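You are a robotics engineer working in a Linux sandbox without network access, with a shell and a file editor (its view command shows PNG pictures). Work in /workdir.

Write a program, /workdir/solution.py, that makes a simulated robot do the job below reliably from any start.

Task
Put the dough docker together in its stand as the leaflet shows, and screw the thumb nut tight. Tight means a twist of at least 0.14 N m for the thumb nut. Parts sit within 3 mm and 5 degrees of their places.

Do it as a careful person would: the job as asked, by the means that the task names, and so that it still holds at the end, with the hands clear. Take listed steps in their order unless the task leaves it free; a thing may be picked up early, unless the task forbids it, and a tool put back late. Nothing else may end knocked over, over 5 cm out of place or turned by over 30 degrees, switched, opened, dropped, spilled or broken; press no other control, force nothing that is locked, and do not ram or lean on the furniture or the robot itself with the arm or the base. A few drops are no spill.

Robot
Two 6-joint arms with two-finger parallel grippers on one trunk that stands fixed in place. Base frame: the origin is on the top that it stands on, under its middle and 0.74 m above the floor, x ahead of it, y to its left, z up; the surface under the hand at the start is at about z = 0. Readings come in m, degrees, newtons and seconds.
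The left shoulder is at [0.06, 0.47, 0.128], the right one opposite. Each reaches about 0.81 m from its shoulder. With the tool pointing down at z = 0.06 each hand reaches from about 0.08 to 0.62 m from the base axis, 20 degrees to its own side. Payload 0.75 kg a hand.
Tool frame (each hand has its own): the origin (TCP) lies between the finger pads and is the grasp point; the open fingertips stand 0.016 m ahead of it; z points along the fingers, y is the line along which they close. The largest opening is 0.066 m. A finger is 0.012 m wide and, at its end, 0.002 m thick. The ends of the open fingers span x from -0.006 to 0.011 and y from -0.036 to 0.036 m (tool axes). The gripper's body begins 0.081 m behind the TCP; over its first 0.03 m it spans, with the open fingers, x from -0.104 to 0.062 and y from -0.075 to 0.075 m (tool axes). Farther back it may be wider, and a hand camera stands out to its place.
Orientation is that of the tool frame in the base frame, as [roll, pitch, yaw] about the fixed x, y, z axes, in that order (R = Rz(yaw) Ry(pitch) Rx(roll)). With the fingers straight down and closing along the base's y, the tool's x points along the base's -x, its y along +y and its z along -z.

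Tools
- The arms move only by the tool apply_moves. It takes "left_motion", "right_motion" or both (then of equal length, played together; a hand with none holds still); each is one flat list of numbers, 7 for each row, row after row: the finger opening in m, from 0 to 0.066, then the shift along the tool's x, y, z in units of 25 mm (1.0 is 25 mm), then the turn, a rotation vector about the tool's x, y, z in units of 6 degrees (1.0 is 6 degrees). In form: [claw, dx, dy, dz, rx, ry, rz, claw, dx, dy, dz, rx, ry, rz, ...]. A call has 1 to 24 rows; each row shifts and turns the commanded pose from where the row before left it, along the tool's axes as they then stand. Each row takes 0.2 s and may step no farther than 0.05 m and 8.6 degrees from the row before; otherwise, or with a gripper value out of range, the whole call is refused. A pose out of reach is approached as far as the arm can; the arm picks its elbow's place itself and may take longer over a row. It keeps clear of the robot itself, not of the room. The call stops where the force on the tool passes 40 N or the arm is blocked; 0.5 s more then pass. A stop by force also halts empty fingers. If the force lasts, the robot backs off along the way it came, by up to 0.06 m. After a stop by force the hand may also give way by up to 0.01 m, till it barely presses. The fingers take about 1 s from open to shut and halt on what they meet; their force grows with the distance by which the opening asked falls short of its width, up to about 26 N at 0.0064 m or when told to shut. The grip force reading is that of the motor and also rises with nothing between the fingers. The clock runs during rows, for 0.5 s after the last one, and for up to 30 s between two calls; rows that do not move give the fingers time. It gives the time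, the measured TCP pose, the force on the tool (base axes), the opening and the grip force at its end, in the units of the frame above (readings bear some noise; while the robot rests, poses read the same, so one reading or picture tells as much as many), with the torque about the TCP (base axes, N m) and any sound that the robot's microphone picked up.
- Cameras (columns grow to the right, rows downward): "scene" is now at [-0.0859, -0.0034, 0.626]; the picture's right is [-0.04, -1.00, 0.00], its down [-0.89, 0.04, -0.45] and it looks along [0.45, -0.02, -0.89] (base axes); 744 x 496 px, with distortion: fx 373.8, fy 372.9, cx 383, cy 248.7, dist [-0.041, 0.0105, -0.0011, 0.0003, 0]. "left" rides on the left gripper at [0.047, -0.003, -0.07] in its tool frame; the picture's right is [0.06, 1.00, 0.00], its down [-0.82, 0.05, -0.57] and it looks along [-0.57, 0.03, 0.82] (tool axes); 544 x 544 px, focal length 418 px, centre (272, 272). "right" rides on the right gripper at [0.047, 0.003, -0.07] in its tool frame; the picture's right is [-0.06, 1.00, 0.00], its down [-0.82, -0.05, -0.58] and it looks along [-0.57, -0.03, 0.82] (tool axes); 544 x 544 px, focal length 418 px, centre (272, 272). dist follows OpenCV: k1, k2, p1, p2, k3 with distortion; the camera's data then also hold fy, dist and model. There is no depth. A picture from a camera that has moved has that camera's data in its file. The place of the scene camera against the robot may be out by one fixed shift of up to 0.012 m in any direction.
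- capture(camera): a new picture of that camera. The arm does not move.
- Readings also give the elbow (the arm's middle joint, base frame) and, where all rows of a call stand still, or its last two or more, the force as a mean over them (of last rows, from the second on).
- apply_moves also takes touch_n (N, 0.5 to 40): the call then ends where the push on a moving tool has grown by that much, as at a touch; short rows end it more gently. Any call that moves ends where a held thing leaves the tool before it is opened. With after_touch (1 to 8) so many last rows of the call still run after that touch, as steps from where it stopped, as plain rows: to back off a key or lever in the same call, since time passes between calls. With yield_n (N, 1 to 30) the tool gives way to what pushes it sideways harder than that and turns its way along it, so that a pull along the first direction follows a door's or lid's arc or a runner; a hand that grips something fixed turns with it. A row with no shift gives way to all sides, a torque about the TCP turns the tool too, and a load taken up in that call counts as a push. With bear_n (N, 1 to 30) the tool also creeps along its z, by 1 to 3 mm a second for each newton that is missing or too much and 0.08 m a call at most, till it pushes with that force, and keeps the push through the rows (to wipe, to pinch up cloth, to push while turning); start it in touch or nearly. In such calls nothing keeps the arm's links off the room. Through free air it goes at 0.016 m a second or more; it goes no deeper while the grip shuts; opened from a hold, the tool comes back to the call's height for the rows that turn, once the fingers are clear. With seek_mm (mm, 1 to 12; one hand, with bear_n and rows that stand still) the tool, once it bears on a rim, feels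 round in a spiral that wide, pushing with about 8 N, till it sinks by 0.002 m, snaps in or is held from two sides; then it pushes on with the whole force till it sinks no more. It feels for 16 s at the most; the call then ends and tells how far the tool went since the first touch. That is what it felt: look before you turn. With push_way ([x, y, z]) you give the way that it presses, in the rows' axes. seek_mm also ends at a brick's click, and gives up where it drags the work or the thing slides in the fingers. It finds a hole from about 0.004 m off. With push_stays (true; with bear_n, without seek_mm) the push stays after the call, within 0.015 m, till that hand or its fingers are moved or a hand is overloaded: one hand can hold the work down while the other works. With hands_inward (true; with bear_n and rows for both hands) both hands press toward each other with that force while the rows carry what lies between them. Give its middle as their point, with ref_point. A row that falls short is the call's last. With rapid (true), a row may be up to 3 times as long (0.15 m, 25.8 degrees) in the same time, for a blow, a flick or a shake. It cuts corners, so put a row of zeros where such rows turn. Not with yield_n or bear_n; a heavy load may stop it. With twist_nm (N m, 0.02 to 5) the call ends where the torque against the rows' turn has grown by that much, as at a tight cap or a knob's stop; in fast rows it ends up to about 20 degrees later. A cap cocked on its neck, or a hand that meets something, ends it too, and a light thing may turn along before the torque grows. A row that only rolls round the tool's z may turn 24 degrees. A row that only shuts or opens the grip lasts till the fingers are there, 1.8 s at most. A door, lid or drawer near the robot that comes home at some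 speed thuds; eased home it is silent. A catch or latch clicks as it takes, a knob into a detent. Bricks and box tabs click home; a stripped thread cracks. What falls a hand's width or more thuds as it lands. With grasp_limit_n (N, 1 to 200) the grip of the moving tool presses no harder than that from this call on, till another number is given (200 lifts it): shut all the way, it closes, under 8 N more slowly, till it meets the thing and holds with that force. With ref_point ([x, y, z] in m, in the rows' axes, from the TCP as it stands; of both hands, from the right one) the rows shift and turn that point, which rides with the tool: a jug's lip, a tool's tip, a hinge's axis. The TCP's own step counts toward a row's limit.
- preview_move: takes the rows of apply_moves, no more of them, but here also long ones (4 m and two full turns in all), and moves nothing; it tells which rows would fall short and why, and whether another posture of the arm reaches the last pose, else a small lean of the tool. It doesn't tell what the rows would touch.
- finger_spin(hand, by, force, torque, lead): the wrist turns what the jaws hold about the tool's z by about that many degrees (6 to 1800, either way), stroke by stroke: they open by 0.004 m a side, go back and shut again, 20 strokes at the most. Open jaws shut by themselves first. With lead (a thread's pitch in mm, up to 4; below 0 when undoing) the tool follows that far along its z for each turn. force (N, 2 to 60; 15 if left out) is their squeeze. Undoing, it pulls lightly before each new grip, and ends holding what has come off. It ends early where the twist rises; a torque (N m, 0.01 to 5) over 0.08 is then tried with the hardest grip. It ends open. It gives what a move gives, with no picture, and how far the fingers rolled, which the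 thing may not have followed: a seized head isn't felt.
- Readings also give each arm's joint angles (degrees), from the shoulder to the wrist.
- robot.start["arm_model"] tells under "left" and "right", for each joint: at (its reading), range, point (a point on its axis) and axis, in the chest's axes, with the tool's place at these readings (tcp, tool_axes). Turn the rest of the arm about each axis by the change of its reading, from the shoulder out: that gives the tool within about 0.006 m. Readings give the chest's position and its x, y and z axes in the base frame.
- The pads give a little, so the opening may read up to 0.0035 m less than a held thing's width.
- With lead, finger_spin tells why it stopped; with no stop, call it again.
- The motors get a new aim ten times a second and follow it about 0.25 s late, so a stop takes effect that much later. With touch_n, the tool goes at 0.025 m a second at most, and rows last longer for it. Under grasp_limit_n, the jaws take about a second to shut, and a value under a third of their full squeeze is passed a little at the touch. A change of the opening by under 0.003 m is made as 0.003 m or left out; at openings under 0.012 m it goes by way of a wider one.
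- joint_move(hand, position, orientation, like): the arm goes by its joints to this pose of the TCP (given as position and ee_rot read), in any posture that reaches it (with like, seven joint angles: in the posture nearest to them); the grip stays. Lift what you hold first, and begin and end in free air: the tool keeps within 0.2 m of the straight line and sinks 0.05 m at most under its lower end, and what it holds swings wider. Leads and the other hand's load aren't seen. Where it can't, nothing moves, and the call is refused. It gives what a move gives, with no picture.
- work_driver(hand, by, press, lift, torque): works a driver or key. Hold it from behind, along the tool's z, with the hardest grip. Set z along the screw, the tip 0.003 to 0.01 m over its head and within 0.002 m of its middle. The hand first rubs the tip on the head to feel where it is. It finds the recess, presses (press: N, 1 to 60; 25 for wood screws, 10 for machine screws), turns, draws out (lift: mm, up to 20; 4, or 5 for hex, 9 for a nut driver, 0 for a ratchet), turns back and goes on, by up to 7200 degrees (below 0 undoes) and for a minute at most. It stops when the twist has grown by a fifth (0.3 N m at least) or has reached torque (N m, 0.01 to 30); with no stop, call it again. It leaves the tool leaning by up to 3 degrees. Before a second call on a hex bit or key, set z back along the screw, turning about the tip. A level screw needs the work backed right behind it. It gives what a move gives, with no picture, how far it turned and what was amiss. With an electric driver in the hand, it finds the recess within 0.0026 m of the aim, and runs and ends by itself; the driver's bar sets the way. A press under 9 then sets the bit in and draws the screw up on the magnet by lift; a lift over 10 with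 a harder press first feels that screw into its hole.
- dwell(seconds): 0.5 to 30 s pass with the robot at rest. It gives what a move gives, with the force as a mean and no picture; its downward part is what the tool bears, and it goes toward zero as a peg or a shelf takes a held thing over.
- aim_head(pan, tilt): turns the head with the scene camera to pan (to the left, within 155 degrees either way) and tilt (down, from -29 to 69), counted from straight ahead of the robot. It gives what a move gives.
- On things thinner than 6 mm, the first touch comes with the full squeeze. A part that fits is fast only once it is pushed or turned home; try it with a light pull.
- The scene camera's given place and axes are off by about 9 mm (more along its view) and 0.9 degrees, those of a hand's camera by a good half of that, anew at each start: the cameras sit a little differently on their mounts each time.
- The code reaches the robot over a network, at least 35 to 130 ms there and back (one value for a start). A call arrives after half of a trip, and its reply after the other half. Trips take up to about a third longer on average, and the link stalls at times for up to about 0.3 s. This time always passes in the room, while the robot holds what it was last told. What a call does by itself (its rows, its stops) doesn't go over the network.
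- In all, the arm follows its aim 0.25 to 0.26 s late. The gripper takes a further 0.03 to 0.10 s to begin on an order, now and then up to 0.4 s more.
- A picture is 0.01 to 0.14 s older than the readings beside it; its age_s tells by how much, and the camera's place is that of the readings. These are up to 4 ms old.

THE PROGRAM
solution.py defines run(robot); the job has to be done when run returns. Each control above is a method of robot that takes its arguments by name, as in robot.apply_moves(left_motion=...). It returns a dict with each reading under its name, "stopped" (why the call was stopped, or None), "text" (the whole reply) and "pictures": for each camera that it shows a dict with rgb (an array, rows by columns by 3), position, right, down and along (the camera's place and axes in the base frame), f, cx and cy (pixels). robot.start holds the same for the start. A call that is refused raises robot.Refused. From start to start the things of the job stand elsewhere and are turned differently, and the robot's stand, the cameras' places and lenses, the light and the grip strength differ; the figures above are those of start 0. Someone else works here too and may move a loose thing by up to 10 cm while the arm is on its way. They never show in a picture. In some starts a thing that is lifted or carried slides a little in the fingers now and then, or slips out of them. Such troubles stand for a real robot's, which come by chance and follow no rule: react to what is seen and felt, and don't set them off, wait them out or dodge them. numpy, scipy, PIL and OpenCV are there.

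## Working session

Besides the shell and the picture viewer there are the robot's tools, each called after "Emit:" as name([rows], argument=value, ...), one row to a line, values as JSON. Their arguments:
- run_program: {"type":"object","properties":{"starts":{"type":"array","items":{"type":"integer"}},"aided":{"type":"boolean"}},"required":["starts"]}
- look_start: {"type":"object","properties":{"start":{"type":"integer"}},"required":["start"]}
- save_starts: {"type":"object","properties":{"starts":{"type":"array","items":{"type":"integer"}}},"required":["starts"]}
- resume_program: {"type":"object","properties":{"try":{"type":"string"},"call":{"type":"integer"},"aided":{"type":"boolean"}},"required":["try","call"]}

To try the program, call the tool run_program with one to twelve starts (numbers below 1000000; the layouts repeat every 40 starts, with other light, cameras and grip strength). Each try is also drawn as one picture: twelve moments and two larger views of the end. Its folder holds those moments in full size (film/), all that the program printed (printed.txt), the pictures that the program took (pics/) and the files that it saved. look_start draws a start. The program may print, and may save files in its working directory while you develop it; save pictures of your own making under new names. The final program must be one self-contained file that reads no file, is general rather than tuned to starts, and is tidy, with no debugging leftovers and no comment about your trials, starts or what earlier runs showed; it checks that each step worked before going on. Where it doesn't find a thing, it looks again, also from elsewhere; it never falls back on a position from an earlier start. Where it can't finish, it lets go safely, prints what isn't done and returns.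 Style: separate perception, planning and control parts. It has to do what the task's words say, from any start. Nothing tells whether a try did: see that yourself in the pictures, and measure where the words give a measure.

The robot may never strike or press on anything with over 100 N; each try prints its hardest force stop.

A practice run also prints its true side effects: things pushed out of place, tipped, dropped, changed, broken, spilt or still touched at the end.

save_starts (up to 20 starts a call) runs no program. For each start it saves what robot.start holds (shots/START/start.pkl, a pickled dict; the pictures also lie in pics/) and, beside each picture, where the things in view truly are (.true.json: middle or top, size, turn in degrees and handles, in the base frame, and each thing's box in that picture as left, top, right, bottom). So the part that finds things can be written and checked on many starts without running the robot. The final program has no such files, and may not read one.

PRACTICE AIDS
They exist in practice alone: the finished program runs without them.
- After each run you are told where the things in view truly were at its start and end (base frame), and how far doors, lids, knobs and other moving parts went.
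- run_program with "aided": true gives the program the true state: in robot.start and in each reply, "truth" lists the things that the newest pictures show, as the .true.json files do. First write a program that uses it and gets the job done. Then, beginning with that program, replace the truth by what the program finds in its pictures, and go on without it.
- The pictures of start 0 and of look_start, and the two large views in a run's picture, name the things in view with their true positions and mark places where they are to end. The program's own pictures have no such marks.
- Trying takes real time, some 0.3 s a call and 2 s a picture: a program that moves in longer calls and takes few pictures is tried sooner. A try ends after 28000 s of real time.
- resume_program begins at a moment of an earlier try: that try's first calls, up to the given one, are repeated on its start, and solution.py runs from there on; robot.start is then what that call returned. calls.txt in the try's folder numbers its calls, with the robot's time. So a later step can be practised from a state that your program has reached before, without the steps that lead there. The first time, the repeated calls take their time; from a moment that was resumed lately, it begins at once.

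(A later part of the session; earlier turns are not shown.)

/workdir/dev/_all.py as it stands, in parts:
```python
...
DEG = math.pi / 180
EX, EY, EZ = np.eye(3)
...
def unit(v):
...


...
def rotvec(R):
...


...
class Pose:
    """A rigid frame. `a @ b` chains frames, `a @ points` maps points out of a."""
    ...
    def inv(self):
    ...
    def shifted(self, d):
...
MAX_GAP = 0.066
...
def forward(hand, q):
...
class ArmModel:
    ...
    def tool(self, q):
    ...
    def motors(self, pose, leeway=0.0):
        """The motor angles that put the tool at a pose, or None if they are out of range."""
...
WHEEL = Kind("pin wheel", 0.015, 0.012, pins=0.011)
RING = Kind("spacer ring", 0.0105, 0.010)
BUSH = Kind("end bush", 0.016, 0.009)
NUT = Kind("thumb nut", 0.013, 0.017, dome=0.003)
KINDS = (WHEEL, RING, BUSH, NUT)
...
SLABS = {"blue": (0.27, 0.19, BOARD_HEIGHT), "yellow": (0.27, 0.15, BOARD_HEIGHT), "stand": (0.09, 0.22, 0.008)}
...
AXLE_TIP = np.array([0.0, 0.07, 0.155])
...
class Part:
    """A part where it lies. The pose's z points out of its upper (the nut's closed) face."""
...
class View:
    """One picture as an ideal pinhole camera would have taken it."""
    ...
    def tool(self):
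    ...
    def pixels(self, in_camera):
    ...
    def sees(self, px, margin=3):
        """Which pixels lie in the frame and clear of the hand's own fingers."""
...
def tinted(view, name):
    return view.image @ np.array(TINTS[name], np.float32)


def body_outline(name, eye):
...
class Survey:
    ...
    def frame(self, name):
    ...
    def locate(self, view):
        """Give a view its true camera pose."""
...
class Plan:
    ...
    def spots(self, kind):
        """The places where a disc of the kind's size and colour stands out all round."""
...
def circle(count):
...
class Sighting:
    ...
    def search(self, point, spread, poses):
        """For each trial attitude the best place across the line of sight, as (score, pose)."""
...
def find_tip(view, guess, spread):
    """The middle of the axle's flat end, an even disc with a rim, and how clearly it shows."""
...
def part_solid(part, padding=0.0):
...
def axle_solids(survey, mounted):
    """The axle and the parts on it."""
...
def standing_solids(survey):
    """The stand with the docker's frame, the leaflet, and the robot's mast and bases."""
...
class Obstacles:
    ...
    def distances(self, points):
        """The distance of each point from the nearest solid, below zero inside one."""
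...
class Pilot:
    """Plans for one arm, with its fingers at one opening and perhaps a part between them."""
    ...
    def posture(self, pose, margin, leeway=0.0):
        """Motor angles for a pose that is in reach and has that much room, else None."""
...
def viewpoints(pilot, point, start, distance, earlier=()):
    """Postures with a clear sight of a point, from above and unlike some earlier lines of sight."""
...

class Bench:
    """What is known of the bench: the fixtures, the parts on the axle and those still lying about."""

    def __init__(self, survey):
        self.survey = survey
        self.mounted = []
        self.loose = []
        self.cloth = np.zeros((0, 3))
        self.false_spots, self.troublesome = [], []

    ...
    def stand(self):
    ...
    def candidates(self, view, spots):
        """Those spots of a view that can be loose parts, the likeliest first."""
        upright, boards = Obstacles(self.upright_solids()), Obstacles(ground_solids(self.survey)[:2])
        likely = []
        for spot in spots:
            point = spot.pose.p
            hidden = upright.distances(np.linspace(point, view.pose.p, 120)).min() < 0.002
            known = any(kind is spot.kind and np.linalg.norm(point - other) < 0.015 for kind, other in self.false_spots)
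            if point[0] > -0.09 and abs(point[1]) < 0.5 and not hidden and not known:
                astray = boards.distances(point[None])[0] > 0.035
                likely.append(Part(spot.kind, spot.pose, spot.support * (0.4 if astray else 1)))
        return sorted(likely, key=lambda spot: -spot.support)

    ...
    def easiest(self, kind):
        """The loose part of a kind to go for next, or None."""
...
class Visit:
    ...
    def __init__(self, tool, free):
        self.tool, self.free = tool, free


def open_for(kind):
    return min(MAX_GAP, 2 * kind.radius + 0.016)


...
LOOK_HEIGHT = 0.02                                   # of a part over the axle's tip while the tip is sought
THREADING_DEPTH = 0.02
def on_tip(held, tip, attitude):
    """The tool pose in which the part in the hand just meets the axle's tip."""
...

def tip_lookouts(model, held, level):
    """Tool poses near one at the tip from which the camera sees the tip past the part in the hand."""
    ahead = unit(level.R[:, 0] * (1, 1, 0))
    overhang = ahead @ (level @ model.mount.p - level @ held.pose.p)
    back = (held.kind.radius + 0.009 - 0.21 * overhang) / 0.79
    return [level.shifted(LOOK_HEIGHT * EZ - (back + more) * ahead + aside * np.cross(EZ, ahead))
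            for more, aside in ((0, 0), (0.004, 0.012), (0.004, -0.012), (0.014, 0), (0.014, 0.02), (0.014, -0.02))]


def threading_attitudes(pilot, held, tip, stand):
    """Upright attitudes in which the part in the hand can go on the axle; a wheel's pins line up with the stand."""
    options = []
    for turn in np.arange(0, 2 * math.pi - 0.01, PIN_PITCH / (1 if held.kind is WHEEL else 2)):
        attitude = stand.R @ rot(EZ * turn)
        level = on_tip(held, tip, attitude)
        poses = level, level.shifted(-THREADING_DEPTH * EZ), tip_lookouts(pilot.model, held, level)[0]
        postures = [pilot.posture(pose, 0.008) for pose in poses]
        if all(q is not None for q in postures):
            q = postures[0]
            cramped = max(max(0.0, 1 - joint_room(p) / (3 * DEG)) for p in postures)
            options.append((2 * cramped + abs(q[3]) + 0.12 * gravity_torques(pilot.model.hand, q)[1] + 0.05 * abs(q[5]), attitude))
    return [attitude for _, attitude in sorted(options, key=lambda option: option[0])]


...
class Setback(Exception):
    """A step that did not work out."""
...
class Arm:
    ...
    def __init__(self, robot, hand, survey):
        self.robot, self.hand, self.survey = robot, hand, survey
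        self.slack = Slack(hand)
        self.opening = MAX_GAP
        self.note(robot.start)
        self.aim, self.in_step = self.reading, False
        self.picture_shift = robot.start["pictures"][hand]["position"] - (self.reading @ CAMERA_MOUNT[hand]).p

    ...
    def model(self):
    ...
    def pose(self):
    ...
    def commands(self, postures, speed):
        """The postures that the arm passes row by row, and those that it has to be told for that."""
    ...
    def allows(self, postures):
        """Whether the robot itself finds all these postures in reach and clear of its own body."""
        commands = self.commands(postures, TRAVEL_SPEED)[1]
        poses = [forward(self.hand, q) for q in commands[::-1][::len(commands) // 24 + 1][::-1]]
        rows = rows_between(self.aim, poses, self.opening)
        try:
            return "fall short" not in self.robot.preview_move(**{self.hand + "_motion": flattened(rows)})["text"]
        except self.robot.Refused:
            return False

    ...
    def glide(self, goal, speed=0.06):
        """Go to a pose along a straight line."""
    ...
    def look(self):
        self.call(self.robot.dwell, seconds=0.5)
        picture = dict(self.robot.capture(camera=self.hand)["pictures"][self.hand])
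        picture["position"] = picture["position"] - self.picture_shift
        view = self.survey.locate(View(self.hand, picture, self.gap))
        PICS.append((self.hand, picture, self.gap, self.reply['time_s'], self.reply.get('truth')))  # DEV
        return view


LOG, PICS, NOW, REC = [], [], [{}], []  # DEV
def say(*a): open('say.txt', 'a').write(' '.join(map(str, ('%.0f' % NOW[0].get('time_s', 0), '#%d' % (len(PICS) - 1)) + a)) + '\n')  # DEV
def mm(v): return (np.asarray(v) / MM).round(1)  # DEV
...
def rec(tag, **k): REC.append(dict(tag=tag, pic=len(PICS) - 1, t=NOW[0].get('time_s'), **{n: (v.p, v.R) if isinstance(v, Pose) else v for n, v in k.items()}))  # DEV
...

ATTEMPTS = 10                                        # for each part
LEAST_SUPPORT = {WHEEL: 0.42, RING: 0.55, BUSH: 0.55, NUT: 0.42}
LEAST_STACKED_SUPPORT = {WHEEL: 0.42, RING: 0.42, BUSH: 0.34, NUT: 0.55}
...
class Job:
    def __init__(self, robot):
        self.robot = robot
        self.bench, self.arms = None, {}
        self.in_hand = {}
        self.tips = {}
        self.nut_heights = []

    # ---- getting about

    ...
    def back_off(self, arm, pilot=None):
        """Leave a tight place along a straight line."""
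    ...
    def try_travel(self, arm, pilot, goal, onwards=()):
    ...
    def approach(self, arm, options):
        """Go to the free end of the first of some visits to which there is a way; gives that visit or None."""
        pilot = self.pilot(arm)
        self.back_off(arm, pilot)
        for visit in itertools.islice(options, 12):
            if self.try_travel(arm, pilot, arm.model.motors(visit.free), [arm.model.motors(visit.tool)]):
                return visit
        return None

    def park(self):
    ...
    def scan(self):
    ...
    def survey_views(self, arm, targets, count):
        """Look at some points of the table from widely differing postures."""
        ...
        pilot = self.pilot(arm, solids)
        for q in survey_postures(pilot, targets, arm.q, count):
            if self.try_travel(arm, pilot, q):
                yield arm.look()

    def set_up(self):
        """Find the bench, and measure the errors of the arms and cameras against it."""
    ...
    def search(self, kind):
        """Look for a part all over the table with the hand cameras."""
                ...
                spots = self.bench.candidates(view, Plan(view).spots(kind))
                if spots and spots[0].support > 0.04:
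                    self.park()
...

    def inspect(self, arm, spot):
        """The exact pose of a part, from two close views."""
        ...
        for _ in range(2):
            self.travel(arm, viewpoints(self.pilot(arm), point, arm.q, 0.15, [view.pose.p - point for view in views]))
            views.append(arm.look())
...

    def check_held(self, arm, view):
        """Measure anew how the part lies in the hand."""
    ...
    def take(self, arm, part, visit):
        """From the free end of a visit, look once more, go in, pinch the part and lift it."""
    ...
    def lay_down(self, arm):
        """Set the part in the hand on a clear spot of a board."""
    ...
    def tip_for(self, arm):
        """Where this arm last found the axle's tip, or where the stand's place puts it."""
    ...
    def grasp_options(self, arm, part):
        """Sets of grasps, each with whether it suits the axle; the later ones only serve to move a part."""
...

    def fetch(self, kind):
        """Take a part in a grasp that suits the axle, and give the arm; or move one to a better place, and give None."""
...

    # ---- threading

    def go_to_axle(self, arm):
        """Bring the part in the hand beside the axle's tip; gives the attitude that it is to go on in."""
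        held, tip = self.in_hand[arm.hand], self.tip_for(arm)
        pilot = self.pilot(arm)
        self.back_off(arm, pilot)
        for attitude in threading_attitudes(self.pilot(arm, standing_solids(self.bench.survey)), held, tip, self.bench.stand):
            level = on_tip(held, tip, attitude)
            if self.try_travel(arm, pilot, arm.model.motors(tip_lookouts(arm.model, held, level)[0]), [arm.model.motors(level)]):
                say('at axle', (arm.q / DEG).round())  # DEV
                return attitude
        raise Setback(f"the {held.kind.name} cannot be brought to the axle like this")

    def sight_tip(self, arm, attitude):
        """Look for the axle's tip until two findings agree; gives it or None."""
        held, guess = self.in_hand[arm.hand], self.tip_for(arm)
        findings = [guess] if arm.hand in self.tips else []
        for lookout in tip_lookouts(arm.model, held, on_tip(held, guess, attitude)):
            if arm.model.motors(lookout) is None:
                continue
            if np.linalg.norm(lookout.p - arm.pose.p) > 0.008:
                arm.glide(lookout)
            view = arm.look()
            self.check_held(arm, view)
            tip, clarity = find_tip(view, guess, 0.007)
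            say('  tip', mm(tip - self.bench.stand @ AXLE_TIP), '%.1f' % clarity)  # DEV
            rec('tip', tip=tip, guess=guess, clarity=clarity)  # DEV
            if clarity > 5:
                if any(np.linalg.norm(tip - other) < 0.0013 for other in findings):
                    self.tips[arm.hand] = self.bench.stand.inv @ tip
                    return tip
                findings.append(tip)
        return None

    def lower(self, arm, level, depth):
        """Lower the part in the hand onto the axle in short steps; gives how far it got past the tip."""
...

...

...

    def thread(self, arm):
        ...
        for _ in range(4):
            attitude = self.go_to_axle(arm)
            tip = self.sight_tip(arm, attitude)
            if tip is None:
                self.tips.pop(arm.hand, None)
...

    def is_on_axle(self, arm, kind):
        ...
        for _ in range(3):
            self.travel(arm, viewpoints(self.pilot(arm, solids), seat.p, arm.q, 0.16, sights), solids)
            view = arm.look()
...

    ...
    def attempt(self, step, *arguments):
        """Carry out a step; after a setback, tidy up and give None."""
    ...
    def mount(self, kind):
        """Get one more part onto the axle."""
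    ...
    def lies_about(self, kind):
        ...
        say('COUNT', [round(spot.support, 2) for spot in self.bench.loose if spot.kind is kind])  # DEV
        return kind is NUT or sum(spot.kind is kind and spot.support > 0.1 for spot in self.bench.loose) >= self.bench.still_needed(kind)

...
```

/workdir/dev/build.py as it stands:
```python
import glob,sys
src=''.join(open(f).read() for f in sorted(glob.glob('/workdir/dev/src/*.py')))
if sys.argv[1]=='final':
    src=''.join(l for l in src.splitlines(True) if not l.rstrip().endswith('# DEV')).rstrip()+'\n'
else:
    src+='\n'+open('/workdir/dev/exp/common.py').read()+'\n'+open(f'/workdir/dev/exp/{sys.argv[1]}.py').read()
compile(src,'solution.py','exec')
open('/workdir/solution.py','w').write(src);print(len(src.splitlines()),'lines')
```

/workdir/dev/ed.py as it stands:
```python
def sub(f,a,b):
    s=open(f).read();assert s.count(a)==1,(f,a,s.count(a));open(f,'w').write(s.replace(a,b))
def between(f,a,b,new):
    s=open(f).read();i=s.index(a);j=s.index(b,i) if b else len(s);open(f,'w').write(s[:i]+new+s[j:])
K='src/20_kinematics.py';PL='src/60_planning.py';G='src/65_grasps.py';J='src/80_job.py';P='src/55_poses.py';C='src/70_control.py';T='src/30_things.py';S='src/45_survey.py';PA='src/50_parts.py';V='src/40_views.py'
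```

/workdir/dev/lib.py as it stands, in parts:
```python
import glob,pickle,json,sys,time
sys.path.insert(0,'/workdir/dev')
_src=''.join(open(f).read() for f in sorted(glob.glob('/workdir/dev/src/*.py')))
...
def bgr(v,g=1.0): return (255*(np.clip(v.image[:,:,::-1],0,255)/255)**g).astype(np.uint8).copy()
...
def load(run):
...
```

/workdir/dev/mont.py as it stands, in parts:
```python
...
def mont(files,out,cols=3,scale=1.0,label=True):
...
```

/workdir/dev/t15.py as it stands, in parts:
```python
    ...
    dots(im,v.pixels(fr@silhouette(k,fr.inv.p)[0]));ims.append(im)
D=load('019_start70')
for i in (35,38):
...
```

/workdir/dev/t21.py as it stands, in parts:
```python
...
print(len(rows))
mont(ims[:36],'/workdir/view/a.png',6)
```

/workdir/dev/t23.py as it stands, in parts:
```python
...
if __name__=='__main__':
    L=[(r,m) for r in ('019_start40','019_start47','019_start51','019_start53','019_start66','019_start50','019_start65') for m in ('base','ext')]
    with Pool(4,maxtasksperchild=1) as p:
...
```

```bash
cd /workdir/dev; cat > /tmp/e.py <<'EOF'
import sys; sys.path.insert(0,'/workdir/dev')
from ed import *
between(G,'def tip_lookouts','def threading_attitudes','''def tip_lookouts(pilot, view, held, tip, level):
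    """Tool poses near one at the tip, the best first, from which the camera of a view sees it past the part in the hand."""
    body, options, chosen = Obstacles([part_solid(held)]), [], []
    for shift in itertools.product(np.arange(-9, 10) * 0.005, np.arange(-9, 10) * 0.005, [LOOK_HEIGHT]):
        seen = level.shifted(shift).inv @ tip
        in_camera = view.mount.inv @ seen
        room = min(body.distances(np.linspace(view.mount.p, seen, 40)).min(), 0.008)
        while room > 0.004 and not view.sees(view.pixels(in_camera), (room + 0.002) * view.f / in_camera[2]):
            room -= 0.001
        if room > 0.004:
            options.append((np.linalg.norm(shift) - 4 * room, level.shifted(shift)))
    for _, lookout in sorted(options, key=lambda option: option[0]):
        if all(np.linalg.norm(lookout.p - other.p) > 0.012 for other in chosen) and pilot.posture(lookout, 0.006) is not None:
            chosen.append(lookout)
    return chosen[:4]


''')
sub(G,"level.shifted(-THREADING_DEPTH * EZ), tip_lookouts(pilot.model, held, level)[0]","level.shifted(-THREADING_DEPTH * EZ), level.shifted(LOOK_HEIGHT * EZ)")
sub(G,'''            hidden = upright.distances(np.linspace(point, view.pose.p, 120)).min() < 0.002
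''','''            hidden = upright.distances(np.linspace(point, view.pose.p, 120)).min() < 0.003
''')
sub(G,'''            if point[0] > -0.09 and abs(point[1]) < 0.5 and not hidden and not known:
                astray = boards.distances(point[None])[0] > 0.035
                likely.append(Part(spot.kind, spot.pose, spot.support * (0.4 if astray else 1)))
''','''            support = spot.support * (0.4 if boards.distances(point[None])[0] > 0.035 else 1)
            if support > LEAST_SPOT[spot.kind] and point[0] > -0.09 and abs(point[1]) < 0.5 and not hidden and not known:
                likely.append(Part(spot.kind, spot.pose, support))
''')
sub(G,'''class Bench:
''','''LEAST_SPOT = {WHEEL: 0.12, RING: 0.15, BUSH: 0.09, NUT: 0.03}


class Bench:
''')
sub(G,'''        self.tool, self.free = tool, free
''','''        self.tool, self.free = tool, free

    def resembles(self, other):
        step = self.tool.inv @ other.tool
        return np.linalg.norm(step.p) < 0.006 and np.linalg.norm(rotvec(step.R)) < 9 * DEG
''')
sub(C,'''        poses = [forward(self.hand, q) for q in commands[::-1][::len(commands) // 24 + 1][::-1]]
''','''        poses = [forward(self.hand, q) for q in commands[:-12][::len(commands) // 12 + 1] + commands[-12:]]
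''')
sub(C,'''        view = self.survey.locate(View(self.hand, picture, self.gap))
''','''        self.view = self.survey.locate(View(self.hand, picture, self.gap))
''')
sub(C,'''  # DEV
        return view
''','''  # DEV
        return self.view
''')
sub(C,'''        self.opening = MAX_GAP
        self.note''','''        self.opening, self.view = MAX_GAP, None
        self.note''')
sub(J,"for visit in itertools.islice(options, 12):","for visit in itertools.islice(options, 30):")
sub(J,"            if self.try_travel(arm, pilot, q):\n                yield arm.look()","            if self.attempt(self.try_travel, arm, pilot, q):\n                yield arm.look()")
sub(J,"                if spots and spots[0].support > 0.04:","                if spots:")
sub(J,"        self.nut_heights = []\n","        self.nut_heights = []\n        self.tried = []\n")
between(J,"    def fetch(self, kind):","    # ---- threading",'''    def approach_part(self, arm, part):
        """Go to the start of a grasp not yet tried; gives it and whether it suits the axle, or None."""
        for suits_axle, pilot, options in self.grasp_options(arm, part):
            arm.opening = pilot.gap
            visit = self.approach(arm, (option for option in options if not any(map(option.resembles, self.tried))))
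            if visit:
                say('  grasp', suits_axle, mm(pilot.gap), (arm.q / DEG).round())  # DEV
                self.tried.append(visit)
                return visit, suits_axle
        return None

    def fetch(self, kind):
        """Take a part in a grasp that suits the axle, and give the arm; or move one to a better place, and give None."""
        self.scan()
        spot = self.bench.easiest(kind) or self.search(kind)
        say('=====', len(self.bench.mounted), kind.name, mm(spot.pose.p), 's%.2f' % spot.support, 'loose', len(self.bench.loose))  # DEV
        self.bench.troublesome.append(spot.pose.p)
        for arm in sorted(self.arms.values(), key=lambda a: np.linalg.norm(a.pose.p - spot.pose.p)):
            if next(viewpoints(self.pilot(arm), spot.pose.p, arm.q, CLOSE_VIEW), None) is None:
                continue
            part = self.inspect(arm, spot)
            self.bench.loose = [part if other is spot else other for other in self.bench.loose]
            grasp = self.approach_part(arm, part)
            if grasp:
                visit, suits_axle = grasp
                self.take(arm, part, visit)
                self.bench.loose = [other for other in self.bench.loose if other is not part]
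                self.check_held(arm, arm.look())
                self.tried.clear()
                if suits_axle:
                    return arm
                self.lay_down(arm)
                return None
            self.park()
        self.tried.clear()
        raise Setback(f"neither hand can take the {kind.name}")

''')
sub(J,"point, arm.q, 0.15, [","point, arm.q, CLOSE_VIEW, [")
sub(J,"seat.p, arm.q, 0.16, sights)","seat.p, arm.q, CLOSE_VIEW + 0.01, sights)")
sub(J,"ATTEMPTS = 10                                        # for each part\n","ATTEMPTS = 12                                        # for each part\nCLOSE_VIEW = 0.15\n")
between(J,"    def go_to_axle","    def lower(",'''    def go_to_axle(self, arm):
        """Bring the part in the hand beside the axle's tip; gives the attitude that it is to go on in, and lookouts."""
        held, tip = self.in_hand[arm.hand], self.tip_for(arm)
        pilot = self.pilot(arm)
        self.back_off(arm, pilot)
        for attitude in threading_attitudes(self.pilot(arm, standing_solids(self.bench.survey)), held, tip, self.bench.stand):
            level = on_tip(held, tip, attitude)
            lookouts = tip_lookouts(pilot, arm.view, held, tip, level)
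            if lookouts and self.try_travel(arm, pilot, arm.model.motors(lookouts[0]), [arm.model.motors(level)]):
                say('at axle', (arm.q / DEG).round(), [mm((l.inv @ tip)).round() for l in lookouts[:2]])  # DEV
                return attitude, lookouts
        raise Setback(f"the {held.kind.name} cannot be brought to the axle like this")

    def sight_tip(self, arm, lookouts):
        """Look for the axle's tip until two findings agree; gives it or None."""
        guess = self.tip_for(arm)
        findings = [guess] if arm.hand in self.tips else []
        for lookout in lookouts:
            if np.linalg.norm(lookout.p - arm.pose.p) > 0.008:
                arm.glide(lookout)
            view = arm.look()
            self.check_held(arm, view)
            tip, clarity = find_tip(view, guess, 0.007)
            say('  tip', mm(tip - self.bench.stand @ AXLE_TIP), '%.1f' % clarity)  # DEV
            rec('tip', tip=tip, guess=guess, clarity=clarity)  # DEV
            if clarity > 5:
                if any(np.linalg.norm(tip - other) < 0.0013 for other in findings):
                    self.tips[arm.hand] = self.bench.stand.inv @ tip
                    return tip
                findings.append(tip)
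        return None

''')
sub(J,'''            attitude = self.go_to_axle(arm)
            tip = self.sight_tip(arm, attitude)
''','''            attitude, lookouts = self.go_to_axle(arm)
            tip = self.sight_tip(arm, lookouts)
''')
sub(J,"spot.kind is kind and spot.support > 0.1 for spot","spot.kind is kind for spot")
EOF
python3 /tmp/e.py
cat > t26.py <<'EOF'
from lib import *
import _all
ims=[]
for run in ('019_start70','019_start65','019_start50','019_start66','019_start53','019_start40'):
    D=load(run);S=D['S'];B=Bench(S);seen=set()
    for r in D['rec']:
        if r['tag']=='held' and r['kind'] not in seen and r['support']>0.5:
            seen.add(r['kind']);kind=[k for k in KINDS if k.name==r['kind']][0];held=Part(kind,Pose(*r['pose']));v=D['view'](r['pic'])
            pil=Pilot(S.arms[v.camera],standing_solids(S)+axle_solids(S,[]),v.gap,held);tip=B.stand@AXLE_TIP
            A=threading_attitudes(Pilot(S.arms[v.camera],standing_solids(S),v.gap,held),held,tip,B.stand)
            if not A: print('none');continue
            t=time.time();lv=on_tip(held,tip,A[0]);L=tip_lookouts(pil,v,held,tip,lv);t=time.time()-t
            im=bgr(v)
            for n,l in enumerate(L):
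                px=v.pixels(v.mount.inv@(l.inv@tip));cv2.circle(im,tuple(px.astype(int).tolist()),14,(0,255,0),2);cv2.putText(im,str(n),tuple((px+(-5,5)).astype(int).tolist()),0,0.6,(0,0,255),2)
            ims.append(im[:330]);print(run,kind.name,len(A),[mm(l.p-lv.p)[:2].tolist() for l in L],'%.2fs'%t)
mont(ims[:16],'/workdir/view/a.png',4,0.7)
EOF
python3 t26.py
```

```text
019_start70 end bush 5 [[0.0, -30.0], [-15.0, -25.0], [15.0, -25.0], [30.0, -10.0]] 0.11s
019_start70 pin wheel 6 [[-25.0, 35.0], [40.0, 20.0], [-40.0, 25.0], [45.0, 5.0]] 0.06s
019_start65 end bush 6 [[-15.0, 25.0], [0.0, 30.0], [-15.0, -30.0], [10.0, -35.0]] 0.09s
019_start65 pin wheel 6 [[-25.0, 35.0], [40.0, 20.0], [-35.0, 25.0], [45.0, 5.0]] 0.07s
019_start65 spacer ring 5 [[10.0, -20.0], [20.0, -10.0], [-5.0, -25.0], [-15.0, 25.0]] 0.12s
019_start65 thumb nut 5 [[-10.0, -25.0], [15.0, -25.0], [25.0, -15.0], [0.0, -35.0]] 0.10s
019_start50 end bush 6 [[-5.0, -30.0], [10.0, -30.0], [-20.0, -25.0], [25.0, -20.0]] 0.11s
019_start50 pin wheel 6 [[15.0, 35.0], [0.0, 40.0], [-20.0, 35.0], [30.0, 25.0]] 0.06s
019_start50 spacer ring 5 [[-5.0, 20.0], [-15.0, -25.0], [10.0, -30.0], [25.0, -20.0]] 0.11s
019_start50 thumb nut 5 [[15.0, -25.0], [25.0, -15.0], [0.0, -30.0], [-15.0, -30.0]] 0.10s
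019_start66 end bush 5 [[-15.0, -25.0], [0.0, -30.0], [20.0, -25.0], [30.0, -15.0]] 0.10s
019_start66 pin wheel 6 [[20.0, 35.0], [-10.0, 40.0], [40.0, 15.0], [-25.0, 35.0]] 0.06s
019_start66 spacer ring 5 [[0.0, -25.0], [15.0, -20.0], [-10.0, 25.0], [25.0, -10.0]] 0.11s
019_start53 end bush 4 [[20.0, -20.0], [0.0, -30.0], [30.0, 0.0], [-15.0, -30.0]] 0.10s
019_start53 pin wheel 6 [[10.0, 35.0], [-15.0, 35.0], [25.0, 30.0], [35.0, 20.0]] 0.05s
019_start53 spacer ring 5 [[0.0, 20.0], [-5.0, -30.0], [-10.0, 30.0], [10.0, -30.0]] 0.12s
019_start40 end bush 6 [[-10.0, 25.0], [10.0, 25.0], [0.0, 35.0], [-25.0, -25.0]] 0.10s
019_start40 pin wheel 6 [[-30.0, 30.0], [30.0, 30.0], [-20.0, 40.0], [40.0, 20.0]] 0.07s
019_start40 spacer ring 5 [[10.0, -20.0], [-5.0, -25.0], [25.0, -10.0], [-15.0, 25.0]] 0.11s
```

View /workdir/view/a.png

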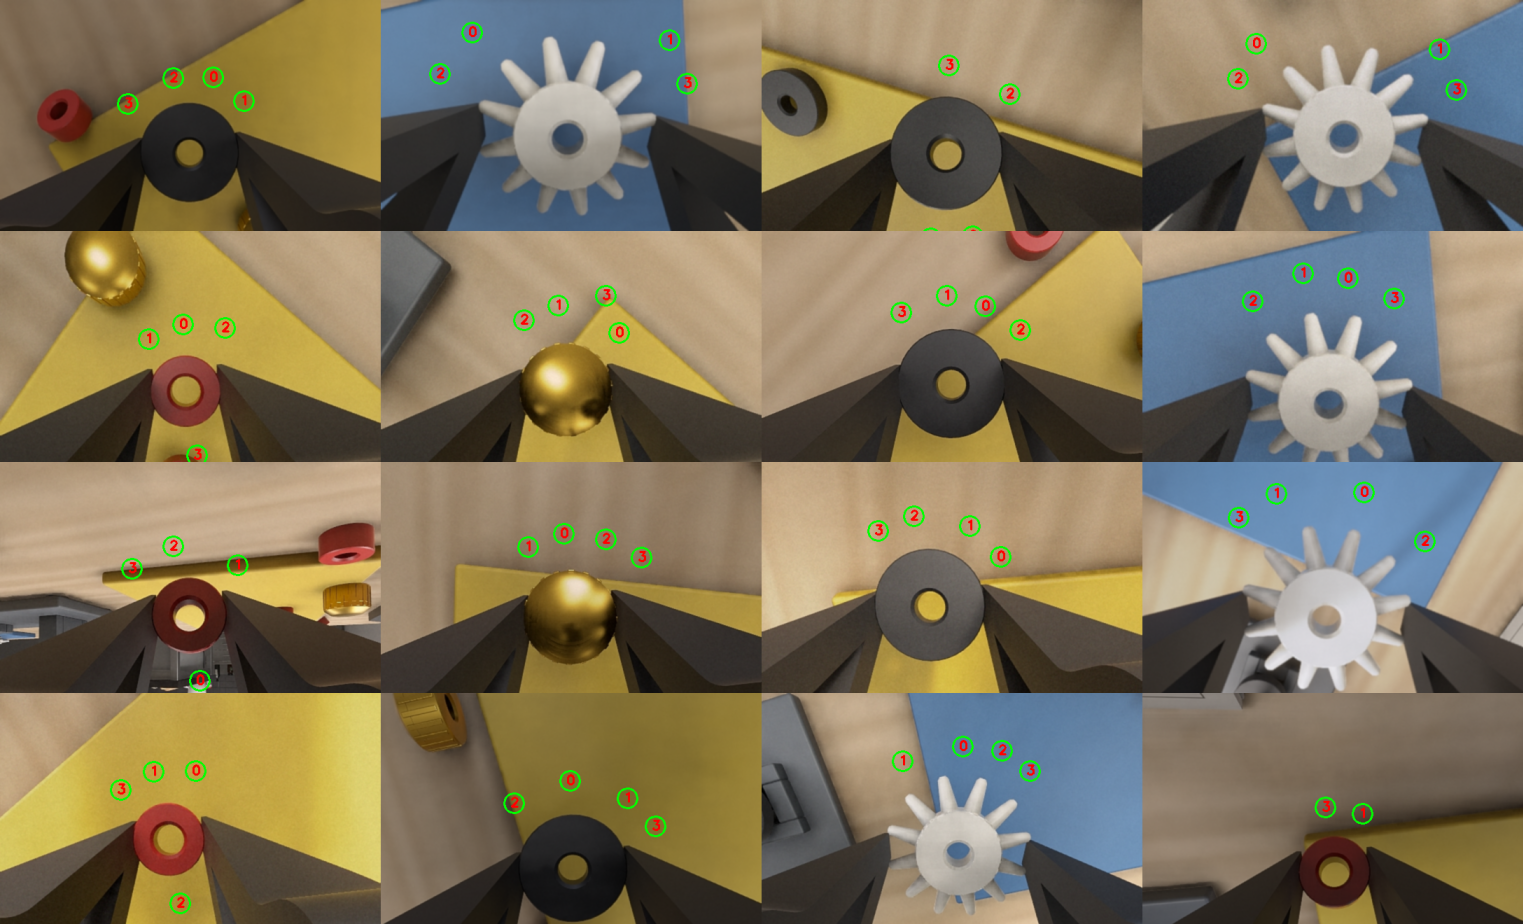

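```bash
cd /workdir/dev; cat > /tmp/e.py <<'EOF'
import sys; sys.path.insert(0,'/workdir/dev')
from ed import *
sub(G,'''            options.append((np.linalg.norm(shift) - 4 * room, level.shifted(shift)))
''','''            between_fingers = unit(in_camera)[1] > unit(view.mount.inv @ held.pose.p)[1]
            options.append((np.linalg.norm(shift) - 4 * room + 0.02 * between_fingers, level.shifted(shift)))
''')
sub(J,"< 0.0013 for other in findings","< 0.0015 for other in findings")
EOF
python3 /tmp/e.py
cat > exp/e6.py <<'EOF'
def _run(robot):
    job=Job(robot);job.set_up();B=job.bench
    def hard(spot):
        p=spot.pose.p
        edge=min(np.max(np.abs(B.survey.frame(n).inv@p)[:2]-np.array(SLABS[n][:2])/2) for n in ('blue','yellow'))
        return (p[0]<0.025)*(0.1-p[0])+(edge>-0.003)*(0.03+0.03*(spot.kind is NUT)+0.02*(spot.kind is WHEEL))
    fails=0
    for n in range(6):
        job.scan()
        spot=max(B.loose,key=hard)
        if hard(spot)<=0 or fails>2 or NOW[0]['time_s']>330: break
        B.easiest=lambda kind:min((s for s in B.loose if s.kind is kind),key=lambda s:np.linalg.norm(s.pose.p-spot.pose.p),default=None)
        scan=job.scan;job.scan=lambda:None
        def step():
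            arm=job.fetch(spot.kind)
            if arm: job.lay_down(arm)
            return True
        fails+=not job.attempt(step)
        job.scan=scan
    job.attempt(job.park)
EOF
python3 build.py e6
```

```text
2139 lines
```

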